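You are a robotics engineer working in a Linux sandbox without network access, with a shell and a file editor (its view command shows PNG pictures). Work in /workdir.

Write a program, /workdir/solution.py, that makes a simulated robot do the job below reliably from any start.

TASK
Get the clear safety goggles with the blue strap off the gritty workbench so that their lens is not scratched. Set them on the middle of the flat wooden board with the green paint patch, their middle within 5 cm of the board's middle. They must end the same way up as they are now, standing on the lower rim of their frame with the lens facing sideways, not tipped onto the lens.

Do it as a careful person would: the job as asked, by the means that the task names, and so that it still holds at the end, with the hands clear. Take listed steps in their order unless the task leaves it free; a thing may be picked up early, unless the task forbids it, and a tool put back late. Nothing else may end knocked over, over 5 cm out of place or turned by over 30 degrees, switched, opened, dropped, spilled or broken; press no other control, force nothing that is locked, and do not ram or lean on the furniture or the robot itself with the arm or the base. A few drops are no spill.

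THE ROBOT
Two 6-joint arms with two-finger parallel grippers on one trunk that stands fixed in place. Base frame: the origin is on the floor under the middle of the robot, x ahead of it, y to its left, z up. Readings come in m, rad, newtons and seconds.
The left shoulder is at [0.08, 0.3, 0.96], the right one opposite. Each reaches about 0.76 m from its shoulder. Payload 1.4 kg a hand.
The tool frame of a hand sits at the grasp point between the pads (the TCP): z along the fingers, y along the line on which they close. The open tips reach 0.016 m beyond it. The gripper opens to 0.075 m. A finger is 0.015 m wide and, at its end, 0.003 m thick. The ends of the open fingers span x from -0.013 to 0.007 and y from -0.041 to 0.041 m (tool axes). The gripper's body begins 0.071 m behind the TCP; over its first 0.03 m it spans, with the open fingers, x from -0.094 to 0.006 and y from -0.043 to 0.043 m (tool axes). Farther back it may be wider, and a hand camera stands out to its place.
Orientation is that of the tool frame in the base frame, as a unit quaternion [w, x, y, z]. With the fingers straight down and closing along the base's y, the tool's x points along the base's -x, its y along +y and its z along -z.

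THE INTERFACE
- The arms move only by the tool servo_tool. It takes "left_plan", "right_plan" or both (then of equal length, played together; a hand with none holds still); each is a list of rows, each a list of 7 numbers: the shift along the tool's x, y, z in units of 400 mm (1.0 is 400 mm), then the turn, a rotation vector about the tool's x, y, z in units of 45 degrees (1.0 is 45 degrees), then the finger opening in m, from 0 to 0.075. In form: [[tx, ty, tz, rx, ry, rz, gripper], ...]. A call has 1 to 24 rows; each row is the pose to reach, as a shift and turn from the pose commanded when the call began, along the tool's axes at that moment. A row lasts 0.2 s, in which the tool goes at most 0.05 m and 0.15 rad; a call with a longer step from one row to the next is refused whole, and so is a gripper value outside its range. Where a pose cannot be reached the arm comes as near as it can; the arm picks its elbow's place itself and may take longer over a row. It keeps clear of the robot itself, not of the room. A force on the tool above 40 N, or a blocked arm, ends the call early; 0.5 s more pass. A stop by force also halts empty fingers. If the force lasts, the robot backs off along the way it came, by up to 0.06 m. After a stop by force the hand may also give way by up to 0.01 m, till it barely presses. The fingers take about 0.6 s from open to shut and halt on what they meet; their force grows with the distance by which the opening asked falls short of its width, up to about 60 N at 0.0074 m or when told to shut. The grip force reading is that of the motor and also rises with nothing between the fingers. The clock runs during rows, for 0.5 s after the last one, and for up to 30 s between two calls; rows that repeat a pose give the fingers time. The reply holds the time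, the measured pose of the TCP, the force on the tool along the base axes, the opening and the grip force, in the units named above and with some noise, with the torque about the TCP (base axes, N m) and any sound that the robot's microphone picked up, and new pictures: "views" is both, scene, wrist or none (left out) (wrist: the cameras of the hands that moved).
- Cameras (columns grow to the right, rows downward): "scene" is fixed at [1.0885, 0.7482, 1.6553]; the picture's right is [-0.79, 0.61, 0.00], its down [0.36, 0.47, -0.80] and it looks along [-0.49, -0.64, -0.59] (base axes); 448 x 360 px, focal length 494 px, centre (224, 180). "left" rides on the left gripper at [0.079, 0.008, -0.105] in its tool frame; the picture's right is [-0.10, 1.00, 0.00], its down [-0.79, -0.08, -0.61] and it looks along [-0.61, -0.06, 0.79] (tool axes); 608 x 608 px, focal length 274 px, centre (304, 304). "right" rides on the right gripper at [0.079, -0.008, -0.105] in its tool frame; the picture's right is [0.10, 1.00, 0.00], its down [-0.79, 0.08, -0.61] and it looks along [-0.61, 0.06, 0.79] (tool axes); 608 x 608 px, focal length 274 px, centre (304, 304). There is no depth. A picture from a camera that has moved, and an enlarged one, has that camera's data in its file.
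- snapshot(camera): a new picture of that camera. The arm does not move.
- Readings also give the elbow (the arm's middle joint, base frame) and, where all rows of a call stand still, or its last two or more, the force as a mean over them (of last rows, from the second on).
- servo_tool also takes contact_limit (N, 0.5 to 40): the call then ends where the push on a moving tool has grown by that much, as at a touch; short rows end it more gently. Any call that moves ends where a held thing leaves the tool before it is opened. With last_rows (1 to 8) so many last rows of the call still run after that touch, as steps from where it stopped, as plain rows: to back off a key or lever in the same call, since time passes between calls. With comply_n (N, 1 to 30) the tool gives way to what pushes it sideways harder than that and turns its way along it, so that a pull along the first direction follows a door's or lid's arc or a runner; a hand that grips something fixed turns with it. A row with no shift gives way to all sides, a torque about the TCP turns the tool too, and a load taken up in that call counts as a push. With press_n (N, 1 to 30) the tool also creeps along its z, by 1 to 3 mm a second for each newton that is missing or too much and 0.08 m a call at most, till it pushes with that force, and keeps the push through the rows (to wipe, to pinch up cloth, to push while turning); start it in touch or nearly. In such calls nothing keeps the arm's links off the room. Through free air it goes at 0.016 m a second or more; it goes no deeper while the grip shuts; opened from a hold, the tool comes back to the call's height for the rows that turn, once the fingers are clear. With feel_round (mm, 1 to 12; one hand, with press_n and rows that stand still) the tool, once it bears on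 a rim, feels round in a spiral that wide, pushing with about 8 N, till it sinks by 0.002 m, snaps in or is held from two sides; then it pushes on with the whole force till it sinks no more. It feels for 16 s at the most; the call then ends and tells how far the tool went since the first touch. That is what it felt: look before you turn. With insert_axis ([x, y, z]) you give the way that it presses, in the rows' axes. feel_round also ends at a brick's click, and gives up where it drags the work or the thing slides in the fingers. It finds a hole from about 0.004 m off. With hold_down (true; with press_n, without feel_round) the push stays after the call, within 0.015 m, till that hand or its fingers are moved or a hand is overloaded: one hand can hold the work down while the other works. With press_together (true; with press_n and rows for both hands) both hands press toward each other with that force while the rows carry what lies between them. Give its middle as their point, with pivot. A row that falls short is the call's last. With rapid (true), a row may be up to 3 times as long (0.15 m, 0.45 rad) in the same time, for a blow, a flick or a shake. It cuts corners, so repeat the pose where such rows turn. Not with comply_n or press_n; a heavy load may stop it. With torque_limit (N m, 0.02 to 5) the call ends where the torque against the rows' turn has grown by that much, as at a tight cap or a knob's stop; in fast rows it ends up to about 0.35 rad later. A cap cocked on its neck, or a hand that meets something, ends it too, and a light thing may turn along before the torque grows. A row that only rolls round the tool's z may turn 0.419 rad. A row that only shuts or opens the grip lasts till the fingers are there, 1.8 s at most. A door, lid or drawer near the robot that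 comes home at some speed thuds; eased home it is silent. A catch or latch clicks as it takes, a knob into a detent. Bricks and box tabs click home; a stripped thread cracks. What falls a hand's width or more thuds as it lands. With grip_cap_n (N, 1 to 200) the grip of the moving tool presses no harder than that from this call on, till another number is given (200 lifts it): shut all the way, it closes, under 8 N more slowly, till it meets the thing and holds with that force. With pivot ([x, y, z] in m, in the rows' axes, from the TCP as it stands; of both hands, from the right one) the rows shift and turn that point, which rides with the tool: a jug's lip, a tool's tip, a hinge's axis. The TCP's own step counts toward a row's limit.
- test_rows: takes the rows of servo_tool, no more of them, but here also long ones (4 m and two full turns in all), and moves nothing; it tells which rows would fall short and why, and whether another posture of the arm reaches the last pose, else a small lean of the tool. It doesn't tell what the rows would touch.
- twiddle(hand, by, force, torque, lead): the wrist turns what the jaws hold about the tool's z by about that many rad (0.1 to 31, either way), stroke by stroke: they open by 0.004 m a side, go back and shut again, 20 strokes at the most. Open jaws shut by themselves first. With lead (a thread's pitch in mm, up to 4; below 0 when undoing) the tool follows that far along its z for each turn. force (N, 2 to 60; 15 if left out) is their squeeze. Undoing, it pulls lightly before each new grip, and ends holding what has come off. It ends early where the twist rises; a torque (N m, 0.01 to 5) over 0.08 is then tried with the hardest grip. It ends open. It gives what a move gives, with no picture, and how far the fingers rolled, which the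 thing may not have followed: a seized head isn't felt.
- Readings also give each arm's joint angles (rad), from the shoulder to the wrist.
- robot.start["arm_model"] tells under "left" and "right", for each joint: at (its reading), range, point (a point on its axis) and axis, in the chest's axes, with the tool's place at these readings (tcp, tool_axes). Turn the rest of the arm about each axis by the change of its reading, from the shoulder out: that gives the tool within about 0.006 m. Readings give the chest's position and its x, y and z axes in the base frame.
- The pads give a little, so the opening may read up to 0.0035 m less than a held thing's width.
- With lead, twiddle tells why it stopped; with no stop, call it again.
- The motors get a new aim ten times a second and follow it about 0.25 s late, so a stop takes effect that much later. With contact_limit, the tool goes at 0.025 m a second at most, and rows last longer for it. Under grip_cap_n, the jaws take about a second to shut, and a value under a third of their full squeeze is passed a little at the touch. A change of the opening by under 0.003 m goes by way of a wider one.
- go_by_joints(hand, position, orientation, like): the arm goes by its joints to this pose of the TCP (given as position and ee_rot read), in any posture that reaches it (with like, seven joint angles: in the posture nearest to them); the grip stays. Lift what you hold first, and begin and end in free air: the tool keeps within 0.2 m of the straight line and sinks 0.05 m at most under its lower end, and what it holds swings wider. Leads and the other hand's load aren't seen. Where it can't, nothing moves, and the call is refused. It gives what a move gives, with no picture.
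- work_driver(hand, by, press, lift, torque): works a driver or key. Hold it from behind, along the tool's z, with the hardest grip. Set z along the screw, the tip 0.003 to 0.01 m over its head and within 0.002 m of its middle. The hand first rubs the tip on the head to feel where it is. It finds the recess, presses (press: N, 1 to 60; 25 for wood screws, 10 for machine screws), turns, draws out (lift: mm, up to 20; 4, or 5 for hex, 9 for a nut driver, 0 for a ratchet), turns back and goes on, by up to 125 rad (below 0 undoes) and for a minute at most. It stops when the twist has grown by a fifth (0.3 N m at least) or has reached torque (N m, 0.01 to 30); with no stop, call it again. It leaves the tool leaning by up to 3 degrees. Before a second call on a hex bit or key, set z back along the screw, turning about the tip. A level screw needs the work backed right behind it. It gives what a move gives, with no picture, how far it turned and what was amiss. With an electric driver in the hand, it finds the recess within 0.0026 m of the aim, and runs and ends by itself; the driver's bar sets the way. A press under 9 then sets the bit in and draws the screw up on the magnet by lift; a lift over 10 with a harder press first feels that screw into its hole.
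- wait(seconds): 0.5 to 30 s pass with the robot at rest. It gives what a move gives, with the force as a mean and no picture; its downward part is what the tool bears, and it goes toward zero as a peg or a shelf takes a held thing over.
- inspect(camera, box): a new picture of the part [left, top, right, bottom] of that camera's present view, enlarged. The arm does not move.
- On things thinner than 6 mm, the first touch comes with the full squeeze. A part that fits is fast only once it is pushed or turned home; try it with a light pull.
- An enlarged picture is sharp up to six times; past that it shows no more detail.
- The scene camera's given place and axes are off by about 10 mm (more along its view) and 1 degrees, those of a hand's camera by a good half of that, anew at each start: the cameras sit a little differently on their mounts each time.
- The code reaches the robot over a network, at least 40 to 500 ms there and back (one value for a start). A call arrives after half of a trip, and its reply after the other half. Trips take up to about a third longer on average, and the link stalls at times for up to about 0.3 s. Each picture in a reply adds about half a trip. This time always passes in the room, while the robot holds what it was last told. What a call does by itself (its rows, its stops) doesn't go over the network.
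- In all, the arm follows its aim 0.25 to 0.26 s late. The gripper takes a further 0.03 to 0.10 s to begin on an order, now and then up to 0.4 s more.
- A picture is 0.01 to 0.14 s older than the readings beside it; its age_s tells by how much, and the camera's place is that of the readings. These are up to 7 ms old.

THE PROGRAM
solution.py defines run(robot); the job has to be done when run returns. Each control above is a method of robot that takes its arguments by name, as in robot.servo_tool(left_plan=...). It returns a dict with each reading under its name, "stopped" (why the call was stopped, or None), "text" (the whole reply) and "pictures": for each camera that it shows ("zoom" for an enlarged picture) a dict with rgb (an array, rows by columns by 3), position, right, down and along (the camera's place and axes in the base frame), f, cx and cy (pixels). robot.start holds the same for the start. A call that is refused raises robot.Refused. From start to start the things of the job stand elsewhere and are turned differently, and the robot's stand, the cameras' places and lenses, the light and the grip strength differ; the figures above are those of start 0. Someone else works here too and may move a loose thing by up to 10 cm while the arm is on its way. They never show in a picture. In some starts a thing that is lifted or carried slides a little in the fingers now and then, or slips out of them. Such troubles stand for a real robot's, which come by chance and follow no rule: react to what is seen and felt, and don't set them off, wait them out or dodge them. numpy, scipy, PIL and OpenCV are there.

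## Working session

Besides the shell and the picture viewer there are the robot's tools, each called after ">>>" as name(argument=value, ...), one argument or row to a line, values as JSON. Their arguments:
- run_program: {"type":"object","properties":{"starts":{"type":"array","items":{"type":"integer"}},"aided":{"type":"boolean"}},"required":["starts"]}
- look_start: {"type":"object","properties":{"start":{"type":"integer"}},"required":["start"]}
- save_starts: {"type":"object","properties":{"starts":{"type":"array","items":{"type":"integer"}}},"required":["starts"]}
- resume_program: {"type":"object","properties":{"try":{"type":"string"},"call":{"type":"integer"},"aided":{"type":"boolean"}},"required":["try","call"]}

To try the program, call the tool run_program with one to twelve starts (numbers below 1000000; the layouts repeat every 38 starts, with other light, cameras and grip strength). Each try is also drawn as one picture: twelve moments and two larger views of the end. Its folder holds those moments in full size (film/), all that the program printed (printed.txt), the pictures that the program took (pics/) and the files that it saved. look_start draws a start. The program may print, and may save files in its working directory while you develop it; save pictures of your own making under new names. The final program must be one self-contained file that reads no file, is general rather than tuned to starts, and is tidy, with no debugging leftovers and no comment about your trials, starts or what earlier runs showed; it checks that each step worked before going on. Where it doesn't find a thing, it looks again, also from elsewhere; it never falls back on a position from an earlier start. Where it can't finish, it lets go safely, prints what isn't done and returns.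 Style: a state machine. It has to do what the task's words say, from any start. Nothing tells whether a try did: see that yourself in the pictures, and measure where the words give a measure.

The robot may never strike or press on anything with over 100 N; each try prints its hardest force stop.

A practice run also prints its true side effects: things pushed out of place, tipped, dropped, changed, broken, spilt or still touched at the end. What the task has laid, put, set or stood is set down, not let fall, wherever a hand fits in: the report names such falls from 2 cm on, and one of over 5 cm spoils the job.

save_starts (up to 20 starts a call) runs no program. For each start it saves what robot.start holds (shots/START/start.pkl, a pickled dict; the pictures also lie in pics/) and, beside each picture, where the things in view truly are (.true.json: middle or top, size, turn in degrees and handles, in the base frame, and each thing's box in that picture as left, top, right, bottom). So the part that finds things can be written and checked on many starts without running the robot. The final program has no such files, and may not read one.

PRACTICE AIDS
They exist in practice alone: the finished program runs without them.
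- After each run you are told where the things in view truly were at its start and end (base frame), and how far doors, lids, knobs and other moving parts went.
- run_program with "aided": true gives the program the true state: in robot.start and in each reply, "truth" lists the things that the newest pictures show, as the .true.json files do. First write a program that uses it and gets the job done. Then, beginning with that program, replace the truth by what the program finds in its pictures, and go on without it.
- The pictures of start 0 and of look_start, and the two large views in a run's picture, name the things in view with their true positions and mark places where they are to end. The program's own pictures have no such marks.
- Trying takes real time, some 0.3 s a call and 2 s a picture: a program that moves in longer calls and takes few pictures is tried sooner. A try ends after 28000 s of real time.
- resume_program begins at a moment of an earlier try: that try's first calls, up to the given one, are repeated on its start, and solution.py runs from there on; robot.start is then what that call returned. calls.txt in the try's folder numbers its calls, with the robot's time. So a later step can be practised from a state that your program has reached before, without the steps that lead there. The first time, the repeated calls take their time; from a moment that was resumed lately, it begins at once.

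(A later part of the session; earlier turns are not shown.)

```bash
cd /workdir && ls -la . src dev && cat mk.sh && cat src/00_head.py src/10_geometry.py src/20_vision.py
```

```text
.:
total 92
drwxr-xr-x  9 agent agent  4096 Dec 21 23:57 .
drwxr-xr-x 22 root  root   4096 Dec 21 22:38 ..
drwxr-xr-x  2 agent agent  4096 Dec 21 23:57 __pycache__
drwxr-xr-x  2 agent agent  4096 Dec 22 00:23 dev
-rwxr-xr-x  1 agent agent   245 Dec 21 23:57 mk.sh
drwxr-xr-x  2 agent agent  4096 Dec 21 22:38 pics
drwxr-xr-x 22 agent agent  4096 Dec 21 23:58 runs
drwxr-xr-x 36 agent agent  4096 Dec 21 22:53 shots
-rw-r--r--  1 agent agent 50873 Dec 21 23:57 solution.py
drwxr-xr-x  2 agent agent  4096 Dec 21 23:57 src
drwxr-xr-x  3 agent agent  4096 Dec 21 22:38 start0

dev:
total 34772
drwxr-xr-x 2 agent agent     4096 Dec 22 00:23 .
drwxr-xr-x 9 agent agent     4096 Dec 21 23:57 ..
-rw-r--r-- 1 agent agent  2429116 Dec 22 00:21 a.png
-rw-r--r-- 1 agent agent     1711 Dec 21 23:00 base.py
-rw-r--r-- 1 agent agent     1769 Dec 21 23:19 col.py
-rw-r--r-- 1 agent agent     2629 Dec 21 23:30 exp_grip.py
-rw-r--r-- 1 agent agent     2359 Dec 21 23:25 fingers.py
-rw-r--r-- 1 agent agent     3910 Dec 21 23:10 fitmodel.py
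-rw-r--r-- 1 agent agent     3269 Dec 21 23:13 fitmodel2.py
-rw-r--r-- 1 agent agent      778 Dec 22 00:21 held.py
-rw-r--r-- 1 agent agent      994 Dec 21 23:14 ik.py
-rw-r--r-- 1 agent agent     1402 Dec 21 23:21 lib.py
-rw-r--r-- 1 agent agent      773 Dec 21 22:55 ls.py
-rw-r--r-- 1 agent agent      478 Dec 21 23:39 ls2.py
-rw-r--r-- 1 agent agent      473 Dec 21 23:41 ls3.py
-rw-r--r-- 1 agent agent 16020545 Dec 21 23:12 model.pkl
-rw-r--r-- 1 agent agent  4878034 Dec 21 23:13 model2.pkl
-rw-r--r-- 1 agent agent  3556496 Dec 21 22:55 mont0.png
-rw-r--r-- 1 agent agent  3400934 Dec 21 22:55 mont1.png
-rw-r--r-- 1 agent agent  2930639 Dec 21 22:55 mont2.png
-rw-r--r-- 1 agent agent     1042 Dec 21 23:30 rec.py
-rw-r--r-- 1 agent agent     1127 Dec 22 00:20 show.py
-rw-r--r-- 1 agent agent     1913 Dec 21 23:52 t.py
-rw-r--r-- 1 agent agent     2248 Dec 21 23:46 t_clear.py
-rw-r--r-- 1 agent agent     1254 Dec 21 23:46 t_frame.py
-rw-r--r-- 1 agent agent     1212 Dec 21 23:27 t_off.py
-rw-r--r-- 1 agent agent     1568 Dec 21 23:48 t_plan.py
-rw-r--r-- 1 agent agent      850 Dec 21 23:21 t_scene.py
-rw-r--r-- 1 agent agent     2966 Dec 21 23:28 t_shape.py
-rw-r--r-- 1 agent agent      967 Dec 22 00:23 t_vis.py
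-rw-r--r-- 1 agent agent     2260 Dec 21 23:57 trace.py
-rw-r--r-- 1 agent agent  2272354 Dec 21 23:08 z.png

src:
total 72
drwxr-xr-x 2 agent agent  4096 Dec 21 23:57 .
drwxr-xr-x 9 agent agent  4096 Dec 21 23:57 ..
-rw-r--r-- 1 agent agent   483 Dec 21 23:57 00_head.py
-rw-r--r-- 1 agent agent  2038 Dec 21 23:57 10_geometry.py
-rw-r--r-- 1 agent agent 16422 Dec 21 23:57 20_vision.py
-rw-r--r-- 1 agent agent  1476 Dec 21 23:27 25_mount.py
-rw-r--r-- 1 agent agent  6853 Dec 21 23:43 30_arm.py
-rw-r--r-- 1 agent agent  8348 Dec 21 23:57 40_plan.py
-rw-r--r-- 1 agent agent 11951 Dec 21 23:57 50_job.py
#!/bin/bash
cd /workdir
if [ "$1" = final ]; then cat src/[0-9]*.py > solution.py; else cat src/[0-9]*.py dev/rec.py dev/trace.py "$@" > solution.py; fi
python3 -m py_compile solution.py && python3 -c "exec(open('/workdir/solution.py').read())"
"""Stands the safety goggles on the middle of the painted board.

The goggles are only ever held by their strap, kept upright and carried just
clear of the bench, so nothing touches the lens. The fixed camera finds goggles
and board; from then on the hand's camera guides every step, since the arms
are soft and their readings are off by some degrees. Where no single arm
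reaches from the goggles to the board, they are stood down once on the way and
taken up by the other arm.
"""

from dataclasses import dataclass, replace
from enum import Enum, auto

import cv2
import numpy as np
from scipy.interpolate import CubicSpline
from scipy.ndimage import maximum_filter, uniform_filter1d
from scipy.spatial.transform import Rotation

# ---------------------------------------------------------------------------
# Poses (4 x 4 matrices, base frame unless said otherwise)
# ---------------------------------------------------------------------------

UP = np.array([0.0, 0.0, 1.0])
DEG = np.pi / 180


def pose(position=(0, 0, 0), rotation=np.eye(3)):
    result = np.eye(4)
    result[:3, :3], result[:3, 3] = rotation, position
    return result


def turn(vector):
    return Rotation.from_rotvec(vector).as_matrix()


def turn_between(start, end):
    """Rotation vector that takes the orientation of `start` to that of `end`."""
    return Rotation.from_matrix(end[:3, :3] @ start[:3, :3].T).as_rotvec()


def level_pose(x, y, z, yaw):
    return pose((x, y, z), turn(UP * yaw))


def nudged(frame, change):
    """`frame` shifted by change[:3] and turned about its origin by change[3:]."""
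    return pose(frame[:3, 3] + change[:3], turn(change[3:]) @ frame[:3, :3])


def shifted(frame, shift):
    return pose(frame[:3, 3] + shift, frame[:3, :3])


def transform(frame, points):
    return points @ frame[:3, :3].T + frame[:3, 3]


def yaw_of(frame):
    return np.arctan2(frame[1, 0] - frame[0, 1], frame[0, 0] + frame[1, 1])


def tilt_of(frame):
    return np.arccos(np.clip(frame[2, 2], -1, 1))


def gap(one, other):
    """Distance and angle between two poses."""
    return (np.linalg.norm(one[:3, 3] - other[:3, 3]),
            np.linalg.norm(turn_between(one, other)))


def tool_pose(position, heading, lean):
    """Fingers down, then leant by `lean` toward `heading`; they close level."""
    down = np.diag([-1.0, 1.0, -1.0])
    return pose(position, turn(UP * heading) @ turn([0, -lean, 0]) @ down)


def unit(vectors):
    return vectors / (np.linalg.norm(vectors, axis=-1, keepdims=True) + 1e-12)


# ---------------------------------------------------------------------------
# Pictures
# ---------------------------------------------------------------------------

BENCH_TOP = 0.86
SEARCH_X, SEARCH_Y, CELL = (0.12, 0.92), (-0.64, 0.64), 0.004


def ramp(values, low, high):
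    return np.clip((values - low) / (high - low), 0, 1)


def white_balanced(rgb):
    """The picture with its near-grey pixels made grey on average."""
    image = rgb.astype(np.float32)
    pixels = image[::3, ::3].reshape(-1, 3)
    pixels = pixels[(pixels.min(1) > 60) & (pixels.max(1) < 245)]
    cast = np.ones(3, np.float32)
    for tolerance in (0.3, 0.15, 0.1):
        plain = pixels / cast
        grey = pixels[np.ptp(plain, axis=1) < tolerance * plain.max(1)]
        if len(grey) > 100:
            cast = np.median(grey / grey.mean(1, keepdims=True), axis=0)
    return np.minimum(image / cast, 255 / cast.max())


def sample(image, pixels):
    """Interpolated values at a (rows, columns, 2) array of pixels; 0 outside."""
    at = np.clip(pixels - 0.5, -10, 2000).astype(np.float32)
    return cv2.remap(image, at[..., 0], at[..., 1], cv2.INTER_LINEAR)


class Picture:
    """A picture sorted into colours, with its camera.

    `mount` is the pose of what carries the camera (the tool, or the camera
    itself) and `slack` how far off that pose may be: three shifts, three turns.
    """

    def __init__(self, shot, mount, slack, offset=np.zeros(3)):
        axes = Rotation.from_matrix(np.c_[shot["right"], shot["down"], shot["along"]])
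        camera = pose(shot["position"] + mount[:3, :3] @ offset, axes.as_matrix())
        self.mount, self.slack = mount, np.asarray(slack)
        self.on_mount = np.linalg.inv(mount) @ camera
        self.f, self.centre = shot["f"], np.array([shot["cx"], shot["cy"]])
        self.size = np.array(shot["rgb"].shape[1::-1])
        self.image = cv2.GaussianBlur(white_balanced(shot["rgb"]), (0, 0), 0.7)
        red, green, blue = cv2.split(self.image)
        total = red + green + blue + 15
        self.blue = ramp((blue - np.maximum(red, green)) / (blue + red + 12), 0.12, 0.26)
        self.paint = ramp((green - red) / total, -0.005, 0.02) * ramp((green - blue) / total, -0.01, 0.005)
        self.wood = (ramp((red - blue) / total, 0.03, 0.07)
                     * ramp((2.5 * (green - blue) - (red - green)) / total, -0.03, 0.01))
        self.dark = ramp(-total, -220, -160) * (1 - self.blue) * (1 - self.wood)

    def camera(self, mount=None):
        return (self.mount if mount is None else mount) @ self.on_mount

    def project(self, points, mount=None):
        """Pixels and depths of points; those behind the camera land far outside."""
        seen = transform(np.linalg.inv(self.camera(mount)), points)
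        depth = np.maximum(seen[..., 2], 1e-3)
        pixels = self.centre + self.f * seen[..., :2] / depth[..., None]
        return np.where(depth[..., None] > 0.01, np.clip(pixels, -5000, 5000), -5000), depth

    def shows(self, pixels, border=0):
        return ((pixels > border) & (pixels < self.size - border)).all(-1)

    def from_above(self, image, height):
        """`image` mapped on to the search grid at that height."""
        x, y = np.meshgrid(np.arange(*SEARCH_X, CELL), np.arange(*SEARCH_Y, CELL), indexing="ij")
        return sample(image, self.project(np.dstack([x, y, np.full_like(x, height)]))[0])

    def ignore(self, goggles):
        """Treats what lies behind the goggles of this sighting as hidden."""
        frame = self.painted([self.project(transform(goggles.place, GOGGLES.frame), goggles.mount)[0]])
        self.dark = np.maximum(np.maximum(self.dark, frame), cv2.dilate(self.blue, np.ones((5, 5), np.uint8)))

    def painted(self, outlines):
        """Mask of convex outlines given in pixels."""
        mask = np.zeros(self.size[::-1], np.uint8)
        for outline in outlines:
            if outline.min() > -5000:
                corners = cv2.convexHull(np.round((outline - 0.5) * 16).astype(np.int32))
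                cv2.fillConvexPoly(mask, corners, 1, shift=4)
        return mask > 0


# ---------------------------------------------------------------------------
# The two things
# ---------------------------------------------------------------------------

class Goggles:
    """The goggles, recognised by their stiff blue strap.

    The origin lies under their middle on what they stand on; the lens faces -y.
    Places on the strap go by their angle from its back, about that origin.
    """

    name = "goggles"
    END = 1.66
    RADII = [0.0748, 0.0765, 0.0803, 0.0833, 0.0847, 0.0817, 0.0766]
    BAND = 0.0205
    REACH = 0.089
    feet = np.array([(-0.043, -0.04, 0), (0.043, -0.04, 0), (0, 0.079, 0)])
    yaws = np.arange(0, 360, 6) * DEG

    def __init__(self):
        knots = np.linspace(-self.END, self.END, 2 * len(self.RADII) - 1)
        self.radius = CubicSpline(knots, self.RADII[:0:-1] + self.RADII)
        self.line = self.strap(np.linspace(-self.END, self.END, 61))
        half = [(0, -0.042, 0.074), (0, -0.079, 0.076), (0.04, -0.073, 0.074), (0.066, -0.056, 0.068),
                (0.082, -0.04, 0.04), (0.056, -0.022, 0.069), (0.077, -0.006, 0.05), (0.075, -0.008, 0.018),
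                (0.052, -0.025, 0.0), (0.045, -0.067, 0.0), (0.073, -0.048, 0.012), (0, -0.079, 0.02)]
        self.frame = np.r_[half, np.multiply(half, (-1, 1, 1))]

    def strap(self, angle):
        """The middle of the band at these angles."""
        x, y = self.radius(angle) * np.sin(angle), self.radius(angle) * np.cos(angle)
        back = y / 0.08
        return np.stack([x, y + 0.003, 0.0363 - 0.0286 * back + 0.0125 * back * (1 - back)], -1)

    def colour(self, picture):
        return picture.blue

    def probes(self, picture):
        """Pairs of a picture and weighted points that tell a match in the search."""
        band = self.line[::2]
        clear = np.r_[band[::3] * [0.6, 0.6, 1], band[::3] * [1.35, 1.35, 1]]
        thick = cv2.dilate(picture.blue, np.ones((3, 3), np.uint8))
        return [(thick, band, 1 / len(band)), (picture.blue, clear, -0.8 / len(clear))]

    def edges(self, eye):
        """Points on the outline, the outline's direction there, and points inside."""
        along = unit(np.gradient(self.line, axis=0))
        half = UP * self.BAND / 2
        tips = [(self.line[i] + s * half, UP, self.line[j] + s * half)
                for i, j in ((0, 2), (-1, -3)) for s in np.linspace(-0.7, 0.7, 6)]
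        tip, tip_along, tip_inside = map(np.array, zip(*tips))
        return (np.r_[self.line + half, self.line - half, tip], np.r_[along, along, tip_along],
                np.r_[self.line, self.line, tip_inside])

    def match(self, picture, place, mount):
        """How well the blue in the picture and the strap at this place agree, up to 1."""
        half = UP * self.BAND / 2
        (top, depth), (foot, _) = (picture.project(transform(place, self.line + h), mount) for h in (half, -half))
        band = picture.painted(np.stack([top[:-1], top[1:], foot[1:], foot[:-1]], 1))
        behind_frame = picture.painted([picture.project(transform(place, self.frame), mount)[0]])
        blue = picture.blue > 0.5
        margin = int(np.clip(0.002 * picture.f / np.median(depth), 1, 8))
        kernel = np.ones((2 * margin + 1,) * 2, np.uint8)
        near_band, near_blue = (cv2.dilate(m.astype(np.uint8), kernel) > 0 for m in (band, blue))
        labels = cv2.connectedComponents(near_blue.astype(np.uint8))[1]
        touched = blue & np.isin(labels, labels[band & blue])
        agreed = (touched & near_band).sum()
        surplus = (touched & ~near_band).sum()
        lacking = (band & ~near_blue & ~behind_frame & (picture.dark < 0.5)).sum()
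        share_seen = (band & blue).sum() / (band.sum() + 1)
        return agreed / (agreed + surplus + lacking + 20) * min(1, share_seen / 0.3)


class Board:
    """The painted board; the origin lies under its middle, its length along y."""

    name = "board"
    HALF = np.array([0.055, 0.12, 0.0])
    THICK = 0.02
    yaws = np.arange(0, 180, 5) * DEG

    def __init__(self):
        def grid(xs, ys):
            return np.array([(x, y, self.THICK) for x in xs for y in ys])

        self.face = grid(np.linspace(-0.048, 0.048, 4), np.linspace(-0.112, 0.112, 9))
        self.patch = grid(np.linspace(-0.02, 0.02, 5), np.linspace(-0.03, 0.03, 7))
        self.around = np.r_[grid((-0.075, 0.075), np.linspace(-0.11, 0.11, 8)),
                            grid(np.linspace(-0.045, 0.045, 5), (-0.14, 0.14))]

    def distance(self, place, points):
        """How far outside the board's outline these points lie, seen from above."""
        local = transform(np.linalg.inv(place), points)[..., :2]
        return np.linalg.norm(np.maximum(abs(local) - self.HALF[:2], 0), axis=-1)

    def colour(self, picture):
        return np.maximum(picture.wood, picture.paint)

    def probes(self, picture):
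        return [(self.colour(picture), self.face, 1 / len(self.face)),
                (picture.wood, self.around, -0.7 / len(self.around)),
                (picture.paint, self.patch, 0.5 / len(self.patch))]

    def edges(self, eye):
        """The outline seen from `eye`: the foot of the near sides, the top of the far ones."""
        points, along, inside = [], [], []
        for out in np.array([(1, 0, 0), (-1, 0, 0), (0, 1, 0), (0, -1, 0)], float):
            way = np.cross(UP, out)
            half = abs(way) @ self.HALF - 0.007
            near = (eye - out * self.HALF) @ out > 0
            for step in np.linspace(-half, half, 24):
                top = out * self.HALF + way * step + UP * self.THICK
                points.append(top - UP * (self.THICK - 0.001 if near else 0.001))
                along.append(way)
                inside.append(top - out * 0.02)
        return np.array(points), np.array(along), np.array(inside)

    def match(self, picture, place, mount):
        """How well the picture agrees with the board at this place, up to 1."""
        def share(image, points):
            pixels = picture.project(transform(place, points), mount)[0]
            open_view = picture.shows(pixels) * (1 - sample(picture.dark, pixels[None])[0])
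            return (sample(image, pixels[None])[0] * open_view).sum() / max(open_view.sum(), 0.5 * len(points))

        beside = self.around * [1, 1, 0]
        clear = 1 - min(share(picture.wood, self.around), share(picture.wood, beside))
        painted = min(1, share(picture.paint, self.patch) / 0.12)
        return share(self.colour(picture), self.face) * min(1, clear / 0.7) * (0.4 + 0.6 * painted)


GOGGLES, BOARD = Goggles(), Board()


# ---------------------------------------------------------------------------
# Finding things in pictures
# ---------------------------------------------------------------------------

SURE, LIKELY = 0.8, 0.55
STANDING = np.array([0.02, 0.02, 0.001, 0.5 * DEG, 0.5 * DEG, 8 * DEG])
LOOSE = np.array([0.015, 0.015, 0.01, 6 * DEG, 6 * DEG, 8 * DEG])


@dataclass
class Sighting:
    place: np.ndarray       # the thing's pose
    mount: np.ndarray       # the pose of the camera's mount that goes with it
    match: float

    @property
    def relative(self):
        return np.linalg.inv(self.mount) @ self.place


def guesses(thing, picture, height, count):
    """The level poses at this height that suit the picture best, on a coarse grid."""
    pad = 40
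    layers = []
    for image, points, weight in thing.probes(picture):
        levels = np.round(points[:, 2] / 0.005) * 0.005
        for level in np.unique(levels):
            layer = np.pad(picture.from_above(image, height + level) * weight, pad)
            layers.append((layer.astype(np.float32), points[levels == level]))
    rows, columns = np.array(layers[0][0].shape) - 2 * pad
    score = np.zeros((len(thing.yaws), rows, columns), np.float32)
    for plane, yaw in zip(score, thing.yaws):
        for layer, points in layers:
            for i, j in np.round((points @ turn(UP * yaw).T)[:, :2] / CELL).astype(int) + pad:
                plane += layer[i:i + rows, j:j + columns]
    peaks = np.argwhere((score >= maximum_filter(score, (5, 7, 7), mode="wrap")) & (score > 0.2))
    found = []
    for k, i, j in peaks[np.argsort(-score[tuple(peaks.T)])][:20 * count]:
        place = level_pose(SEARCH_X[0] + i * CELL, SEARCH_Y[0] + j * CELL, height, thing.yaws[k])
        if all(np.any(np.array(gap(place, other)) > (0.02, 10 * DEG)) for other in found):
            found.append(place)
    return found[:count]


def seek_edges(picture, colour, pixels, normals, reach, width):
    """How far along each normal the colour ends, and whether it clearly does."""
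    steps = np.arange(-reach - 5, reach + 5.1, 0.5)
    line = pixels[:, None] + normals[:, None] * steps[None, :, None]
    inside = uniform_filter1d(sample(colour, line), 5, axis=1)
    drop = np.roll(inside, 4, axis=1) - np.roll(inside, -4, axis=1)
    rough = np.argmax(np.where(abs(steps) <= reach, drop * (1 - 0.4 * abs(steps) / reach), -1), axis=1)
    rows = np.arange(len(pixels))
    change = np.linalg.norm(np.gradient(sample(picture.image, line), axis=1), axis=2)
    weight = change ** 4 * (abs(steps[None] - steps[rough, None]) <= 2) + 1e-9 * (steps == steps[rough, None])
    found = (weight * steps).sum(1) / weight.sum(1)
    beyond = line[rows, np.minimum(rough + 8, len(steps) - 1)]
    hidden = sample(picture.dark, beyond[None])[0] > 0.5
    return found, (drop[rows, rough] > 0.45) & picture.shows(beyond, 3) & (width > 1) & ~hidden


def fit(thing, picture, guess, slack, mount=None, reach=0.016):
    """Fits the thing's outline, moving both it and the camera within their slack."""
    mount = picture.mount if mount is None else mount
    colour = thing.colour(picture)
    prior = 1 / np.r_[slack, picture.slack] ** 2
    change = np.zeros(12)
    for stage in range(12):
        place, carrier = nudged(guess, change[:6]), nudged(mount, change[6:])
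        camera = picture.camera(carrier)
        local, along, inner = thing.edges(transform(np.linalg.inv(place), camera[:3, 3]))
        points = transform(place, local)
        pixels, depth = picture.project(points, carrier)
        way = unit(picture.project(transform(place, local + 0.001 * along), carrier)[0] - pixels)
        normals = np.c_[-way[:, 1], way[:, 0]]
        width = ((pixels - picture.project(transform(place, inner), carrier)[0]) * normals).sum(1)
        normals *= np.sign(width)[:, None]
        scale = picture.f / np.maximum(depth, 0.08)
        span = max(0.003, reach * 0.75 ** stage)
        error, clear = seek_edges(picture, colour, pixels, normals,
                                  np.clip(round(span * np.median(scale)), 3, 60), abs(width))
        rays = (pixels - picture.centre) / picture.f
        slope = np.c_[normals, -(normals * rays).sum(1)] @ camera[:3, :3].T * (picture.f / depth)[:, None]
        jacobian = np.c_[slope, np.cross(points - place[:3, 3], slope),
                         -slope, -np.cross(points - carrier[:3, 3], slope)]
        step = np.zeros(12)
        for _ in range(3):
            misfit = (error - jacobian @ step) / (0.3 * span * scale + 0.3)
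            weight = clear / (1 + misfit ** 2) ** 2 / (0.5 * span * scale + 0.5) ** 2
            step = np.linalg.solve(jacobian.T @ (jacobian * weight[:, None]) + np.diag(prior),
                                   jacobian.T @ (weight * error) - prior * change)
        change += step
    place, carrier = nudged(guess, change[:6]), nudged(mount, change[6:])
    return Sighting(place, carrier, thing.match(picture, place, carrier))


def search(thing, picture, slack, height=BENCH_TOP):
    """Sightings of the thing anywhere on the bench, the best first."""
    found = [fit(thing, picture, guess, slack) for guess in guesses(thing, picture, height, 4)]
    return sorted(found, key=lambda sighting: -sighting.match)


def find_again(thing, picture, expected, slack):
    """The thing where it is expected or, if it has been moved, not far from there; else None."""
    found = [fit(thing, picture, expected, slack, reach=0.025)]
    if found[0].match < SURE:
        found += [sighting for sighting in search(thing, picture, slack, expected[2, 3])
                  if gap(sighting.place, expected)[0] < 0.15]
    best = max(found, key=lambda sighting: sighting.match)
    return best if best.match > LIKELY else None
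```

```bash
cd /workdir && cat src/25_mount.py src/30_arm.py src/40_plan.py
```

```text
FINGER_OUTLINE = np.array([(-0.032, 0, -0.0237), (-0.0093, 0, 0.0089), (-0.0012, 0, 0.0153), (0.0066, 0, 0.0148),
                           (0.006, 0.0028, 0.0166), (0.004, 0.0064, -0.0061), (0.002, 0.0178, -0.0311)])


def camera_offset(picture, opening):
    """Where a hand camera truly sits, from the outline of its dark fingers.

    Returns the shift from its given place in tool axes and the outline's contrast.
    """
    sides = np.diff(FINGER_OUTLINE, axis=0)
    steps = (np.arange(8)[:, None, None] + 0.5) / 8
    points = (FINGER_OUTLINE[:-1] + steps * sides).reshape(-1, 3) + [0, opening / 2, 0]
    along = np.tile(sides, (8, 1))
    points, along = np.r_[points, points * [1, -1, 1]], np.r_[along, along * [-1, 1, -1]]
    way = unit(picture.project(points + 0.01 * along, pose())[0] - picture.project(points, pose())[0])
    normals = np.c_[way[:, 1], -way[:, 0]]
    brightness = np.log(picture.image.max(2) + 10)
    best = np.zeros(3)
    for step, count, width in ((0.0015, 12, 3.0), (0.0004, 6, 1.2)):
        grid = np.arange(-count, count + 1) * step
        offsets = best + np.stack(np.meshgrid(grid, grid, grid), -1).reshape(-1, 3)
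        pixels = picture.project(points - offsets[:, None], pose())[0]
        contrast = np.clip(sample(brightness, pixels + width * normals)
                           - sample(brightness, pixels - width * normals), -0.3, 0.6).mean(1)
        best = offsets[np.argmax(contrast)]
    return best, contrast.max()


# ---------------------------------------------------------------------------
# The arms
# ---------------------------------------------------------------------------

BASES = {"left": np.array([0.06, 0.3, 0.96]), "right": np.array([0.06, -0.3, 0.96])}
UPPER_ARM, FOREARM, WRIST_LINK, FULL_STRETCH = 0.264, 0.2522, 0.074, 0.511
WRIST = np.array([-0.044, 0.0, -0.1665])
WIDE_OPEN = 0.075


def wrapped(angle):
    return (angle + np.pi) % (2 * np.pi) - np.pi


def posture(hand, tools):
    """The six joint angles for tool poses, and how far the arm stretches for them."""
    x, y, z = (tools[..., :3, k] for k in range(3))
    wrist = tools[..., :3, 3] + tools[..., :3, :3] @ WRIST - BASES[hand]
    outward = unit(wrist * [1, 1, 0])
    pitch = np.pi - np.arctan2((z * outward).sum(-1), -z[..., 2])
    swing = np.arcsin(np.clip((z * np.cross(UP, outward)).sum(-1), -1, 1))
    normal = np.sin(pitch)[..., None] * UP - np.cos(pitch)[..., None] * outward
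    roll = np.arctan2((normal * y).sum(-1), -(normal * x).sum(-1))
    out = (wrist * outward).sum(-1) - 0.02 - WRIST_LINK * np.sin(pitch)
    high = wrist[..., 2] - WRIST_LINK * np.cos(pitch)
    bend = np.arccos(np.clip((out ** 2 + high ** 2 - UPPER_ARM ** 2 - FOREARM ** 2) / (2 * UPPER_ARM * FOREARM), -1, 1))
    shoulder = np.arctan2(out, high) - np.arctan2(FOREARM * np.sin(bend), UPPER_ARM + FOREARM * np.cos(bend))
    return (np.arctan2(outward[..., 1], outward[..., 0]), shoulder, bend,
            pitch - shoulder - bend - 0.24, swing, roll, np.hypot(out, high))


def leeway(hand, tools):
    """How far (rad) the tightest joint stays from its end at these tool poses."""
    base, shoulder, bend, pitch, swing, roll, stretch = posture(hand, tools)
    return np.min([1.7 - abs(base), shoulder + 0.9, (FULL_STRETCH - stretch) / 0.17, 2.6 - bend,
                   1.536 - abs(pitch), 1.2 - abs(swing), 2.06 - abs(roll)], axis=0)


def spin_between(hand, start, end):
    """The turn about the vertical from one tool pose to another that the wrist can make."""
    def unwound(tool):
        base = posture(hand, tool)[0]
        return base + wrapped(np.arctan2(-tool[0, 1], tool[1, 1]) - base)

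    return unwound(end) - unwound(start)


def path(hand, start, end, count, about=np.zeros(3)):
    """Tool poses from `start` to `end`; the point `about` (tool axes) goes straight."""
    spin = spin_between(hand, start, end)
    rest = Rotation.from_matrix((turn(UP * spin) @ start[:3, :3]).T @ end[:3, :3]).as_rotvec()
    share = np.arange(1, count + 1)[:, None] / count
    poses = np.tile(np.eye(4), (count, 1, 1))
    poses[:, :3, :3] = turn(share * UP * spin) @ start[:3, :3] @ turn(share * rest)
    poses[:, :3, 3] = ((1 - share) * transform(start, about) + share * transform(end, about)
                       - poses[:, :3, :3] @ about)
    return poses


class Stopped(Exception):
    """A move ended early."""


class Arm:
    """One arm: its readings, what it was told, and how far its true pose is off."""

    def __init__(self, robot, hand):
        self.robot, self.hand = robot, hand
        self.note(robot.start)
        self.aim = self.read
        self.grip = WIDE_OPEN
        self.error = np.zeros(6)
        self.error_known = False
        self.camera_offset, self.finger_contrast = np.zeros(3), 0.0

    def note(self, reply):
        w, x, y, z = reply[self.hand + "_ee_rot"]
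        self.read = pose(reply[self.hand + "_position"], Rotation.from_quat([x, y, z, w]).as_matrix())
        self.opening = reply[self.hand + "_opening"]

    @property
    def tool(self):
        """The best guess at the tool's true pose."""
        return nudged(self.read, self.error)

    def leeway(self, tools):
        """The joints' leeway where the tool truly is at these poses."""
        told = tools.copy()
        told[..., :3, :3] = turn(-self.error[3:]) @ tools[..., :3, :3]
        told[..., :3, 3] -= self.error[:3]
        return leeway(self.hand, told)

    def play(self, aims, **options):
        """Goes through these commanded poses and raises Stopped where a call ends early."""
        for first in range(0, len(aims), 24):
            part = aims[first:first + 24]
            steps = np.linalg.inv(self.aim) @ part
            rows = np.c_[steps[:, :3, 3] / 0.4, Rotation.from_matrix(steps[:, :3, :3]).as_rotvec() / (45 * DEG),
                         np.full(len(part), self.grip)]
            reply = self.robot.servo_tool(**{self.hand + "_plan": rows.tolist()}, **options)
            self.note(reply)
            distance, angle = gap(part[-1], self.read)
            self.aim = self.read if reply["stopped"] or distance > 0.03 or angle > 8 * DEG else part[-1]
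            if reply["stopped"]:
                raise Stopped(reply["stopped"])

    def go(self, target, speed=0.035, about=np.zeros(3), keep_lag=False):
        """Moves the tool to `target`; with keep_lag the soft joints' present lag is allowed for."""
        end = nudged(target, -self.error)
        if keep_lag:
            end = nudged(end, np.r_[self.aim[:3, 3] - self.read[:3, 3], turn_between(self.read, self.aim)])
        probe = [self.aim, *path(self.hand, self.aim, end, 8, about)]
        distance, angle = 8 * np.max([gap(a, b) for a, b in zip(probe, probe[1:])], axis=0)
        count = int(max(distance / speed, angle / (3.5 * speed))) + 1
        self.play(np.r_[path(self.hand, self.aim, end, count, about), [end]])

    def settle(self, target, tolerance=0.002, tries=2):
        """Works off what the soft joints left of the way to `target`."""
        for _ in range(tries):
            distance, angle = gap(self.tool, target)
            if distance > tolerance or angle > 1.5 * DEG:
                self.go(target, speed=0.01, keep_lag=True)

    def set_grip(self, opening, **options):
        self.grip = opening
        self.play(np.array([self.aim] * 3), **options)

    def look(self):
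        """A new picture of the hand's camera, which is placed by the fingers seen in it."""
        shot = self.robot.snapshot(camera=self.hand)["pictures"][self.hand]
        if self.finger_contrast < 0.45 and self.opening > 0.03:
            offset, contrast = camera_offset(Picture(shot, self.read, np.ones(6)), self.opening)
            if contrast > max(self.finger_contrast, 0.25):
                self.camera_offset, self.finger_contrast = offset, contrast
        picture = Picture(shot, self.read, [0.004] * 3 + [(1.5 if self.error_known else 4) * DEG] * 3,
                          self.camera_offset)
        picture.mount = self.tool
        return picture

    def learn(self, sighting):
        """Takes over the tool's pose from a fit in a picture of this hand."""
        shift = np.clip(sighting.mount[:3, 3] - self.read[:3, 3], -0.012, 0.012)
        self.error, self.error_known = np.r_[shift, turn_between(self.read, sighting.mount)], True


# ---------------------------------------------------------------------------
# Choosing a hand, a grip on the strap and a place to set the goggles down
# ---------------------------------------------------------------------------

CARRY_HEIGHT = 0.04         # of the goggles' foot over the bench
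HOVER_HEIGHT = 0.12         # of the tool over what the goggles stand on
LEAST_LEEWAY, AMPLE_LEEWAY = 0.03, 0.22
RELAY_COST = 0.1
HAND_CORNERS = np.array([(x, side * y, z) for side in (-1, 1) for x, y, z in (
    (0.0, 0.025, 0.016), (0.0, 0.04, -0.03), (-0.094, 0.043, -0.071), (0.1, 0.025, -0.105))])


def strap_grips():
    """Tool poses in the goggles' axes that pinch the strap and keep off the frame, with their costs."""
    grips, costs = [], []
    for angle in np.array([-74, -66, -57, -48, -38, -26, -13, 0, 13, 26, 38, 48, 57, 66, 74]) * DEG:
        for way in (-1, 1):
            point = GOGGLES.strap(angle)
            along = (GOGGLES.strap(angle + 0.01) - point) * way
            for lean in np.array([0, 9, 18, 26, 33, 40, 46]) * DEG:
                fingers_touch = way * angle > 50 * DEG + lean / 5
                body_touches = lean > 35 * DEG and -way * angle > 240 * DEG - 4.9 * lean
                if not (fingers_touch or body_touches):
                    height = max(point[2], 0.016 * np.cos(lean) + 0.007 * np.sin(lean) + 0.004)
                    grips.append(tool_pose((*point[:2], height), np.arctan2(along[1], along[0]), lean))
                    costs.append(0.04 * abs(abs(angle) - 42 * DEG) + 0.2 * lean ** 4)
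    return np.array(grips), np.array(costs)


GRIPS, GRIP_COSTS = strap_grips()


def carried(place):
    return level_pose(*place[:2, 3], BENCH_TOP + CARRY_HEIGHT, yaw_of(place))


def hovering(hand, tools, places):
    """Tool poses over these at hover height, leant a little farther outward to spare reach."""
    outward = unit((tools[..., :3, 3] - BASES[hand]) * [1, 1, 0])
    extra = np.clip(42 * DEG - np.arcsin((tools[..., :3, 2] * outward).sum(-1, keepdims=True)), 0, 15 * DEG)
    vectors = extra * np.cross(outward, UP)
    result = tools.copy()
    result[..., :3, :3] = turn(vectors.reshape(-1, 3)).reshape(*vectors.shape, 3) @ tools[..., :3, :3]
    result[..., 2, 3] = places[..., 2, 3] + HOVER_HEIGHT
    return result


@dataclass
class Move:
    """One pick and set-down; `final` unless it only brings the goggles within better reach."""
    arm: Arm
    grip: np.ndarray
    place: np.ndarray
    board: np.ndarray       # where the board lay when the place was chosen
    final: bool
    worth: float

    def destination(self, board):
        """The place, taken along with the board where that has since been seen elsewhere."""
        seen = level_pose(*board[:3, 3], yaw_of(self.board) + wrapped(2 * (yaw_of(board) - yaw_of(self.board))) / 2)
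        return seen @ np.linalg.inv(self.board) @ self.place


class Planner:
    """Weighs moves for the goggles and the board where they now lie.

    The bench is taken to be safe and free only from `front` to `back`, the
    strip that these two lie in: before it is the edge, behind it the tools.
    """

    def __init__(self, arms, goggles, board):
        self.arms, self.goggles, self.board = arms, goggles, board
        self.front = min(transform(goggles, GOGGLES.feet)[:, 0].min(), board[0, 3] - 0.03)
        self.back = max(goggles[0, 3] + GOGGLES.REACH, board[0, 3] + abs(board[0, :3]) @ BOARD.HALF)

    def places_on_board(self, offsets, offset_cost):
        """Places along the board, with costs that favour frame and strap both resting on it."""
        places, costs = [], []
        for skew in np.arange(-50, 51, 10) * DEG:
            for along in offsets:
                for half_turn in (0, np.pi):
                    local = level_pose(0, along, BOARD.THICK, skew + half_turn)
                    across = transform(local, GOGGLES.feet)[:, 0]
                    local[0, 3] = -np.clip((across.min() + across.max()) / 2, -0.01, 0.01)
                    places.append(self.board @ local)
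                    costs.append(0.01 * abs(skew) + 0.2 * max(abs(skew) - 20 * DEG, 0) + offset_cost * abs(along))
        return np.array(places), np.array(costs)

    def stopovers(self):
        """Places where the goggles can stand for a new grip, with their costs."""
        places, costs = map(list, self.places_on_board((-0.055, -0.035, 0.035, 0.055), 0.5))
        for y in np.linspace(self.goggles[1, 3], self.board[1, 3], 13):
            for yaw in np.arange(0, 360, 20) * DEG:
                for margin, cost in ((0.015, 0.04), (0.04, 0.0)):
                    x = self.front + margin - (GOGGLES.feet @ turn(UP * yaw).T)[:, 0].min()
                    if BOARD.distance(self.board, np.array([x, y, 0])) > GOGGLES.REACH + 0.02:
                        places.append(level_pose(x, y, BENCH_TOP, yaw))
                        costs.append(cost + 2 * max(x + GOGGLES.REACH - self.back, 0))
        return np.array(places), np.array(costs)

    def ease(self, arm, places, grips):
        """How well the arm makes each grip at each place: with leeway, and clear of other things."""
        tools = places[:, None] @ grips[None]
        raised = tools.copy()
        raised[..., 2, 3] += BENCH_TOP + CARRY_HEIGHT - places[:, None, 2, 3]
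        room = np.minimum(arm.leeway(raised), arm.leeway(hovering(arm.hand, tools, places[:, None])))
        corners = HAND_CORNERS @ tools[..., :3, :3].swapaxes(-1, -2) + tools[..., None, :3, 3]
        height = corners[..., 2] - BENCH_TOP
        among_tools = (corners[..., 0] - self.back) * (height < 0.085)
        at_board = (0.02 - BOARD.distance(self.board, corners)) * (height < BOARD.THICK)
        crowding = np.maximum(np.maximum(among_tools, 3 * at_board).max(-1), 0)
        return np.where(room > LEAST_LEEWAY, np.minimum(room, AMPLE_LEEWAY) - 4 * crowding, -np.inf)

    def best_move(self, options, holding=False):
        """The best Move among `options`, triples of an arm, its grips and their costs, or None."""
        targets, target_costs = self.places_on_board((-0.018, 0.0, 0.018), 1.5)
        stops, stop_costs = self.stopovers()
        from_stops = [np.minimum(self.ease(arm, stops, GRIPS),
                                 (self.ease(arm, targets, GRIPS) - target_costs[:, None]).max(0)) - GRIP_COSTS
                      for arm in self.arms]
        choices = [(targets, target_costs, np.full(len(targets), np.inf)),
                   (stops, stop_costs + RELAY_COST, np.max(from_stops, axis=(0, 2)))]
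        moves = []
        for arm, grips, grip_costs in options:
            at_pick = AMPLE_LEEWAY if holding else self.ease(arm, self.goggles[None], grips)
            for places, costs, onward in choices:
                at_place = self.ease(arm, places, grips)
                weakest = np.minimum(np.minimum(at_pick, at_place) - grip_costs, onward[:, None])
                worth = 0.8 * weakest + 0.1 * (at_pick + at_place) - 0.2 * grip_costs - costs[:, None]
                for i, k in zip(*np.unravel_index(np.argsort(-worth, axis=None)[:100], worth.shape)):
                    if np.isfinite(worth[i, k]) and self.can_carry(arm, grips[k], places[i]):
                        moves.append(Move(arm, grips[k], places[i], self.board, places is targets, worth[i, k]))
                        break
        return max(moves, key=lambda move: move.worth, default=None)

    def worth_now(self, move, grip):
        """The ease of the move's weaker end with this grip, as things now lie."""
        place = move.destination(self.board)
        return self.ease(move.arm, np.array([self.goggles, place]), grip[None])[:, 0]

    def still_good(self, move):
        return self.worth_now(move, move.grip).min() > min(move.worth, 0.1) - 0.03

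    def adapted(self, move, grip):
        """The move for the grip that the hand truly has: as it was if that will do, else the best one."""
        kept = replace(move, grip=grip)
        if self.worth_now(move, grip)[1] > min(move.worth, 0.1) - 0.03:
            return kept
        return self.best_move([(move.arm, grip[None], np.zeros(1))], holding=True) or kept

    def can_carry(self, arm, grip, place):
        way = path(arm.hand, carried(self.goggles) @ grip, carried(place) @ grip, 12, np.linalg.inv(grip)[:3, 3])
        return arm.leeway(way).min() > LEAST_LEEWAY
```

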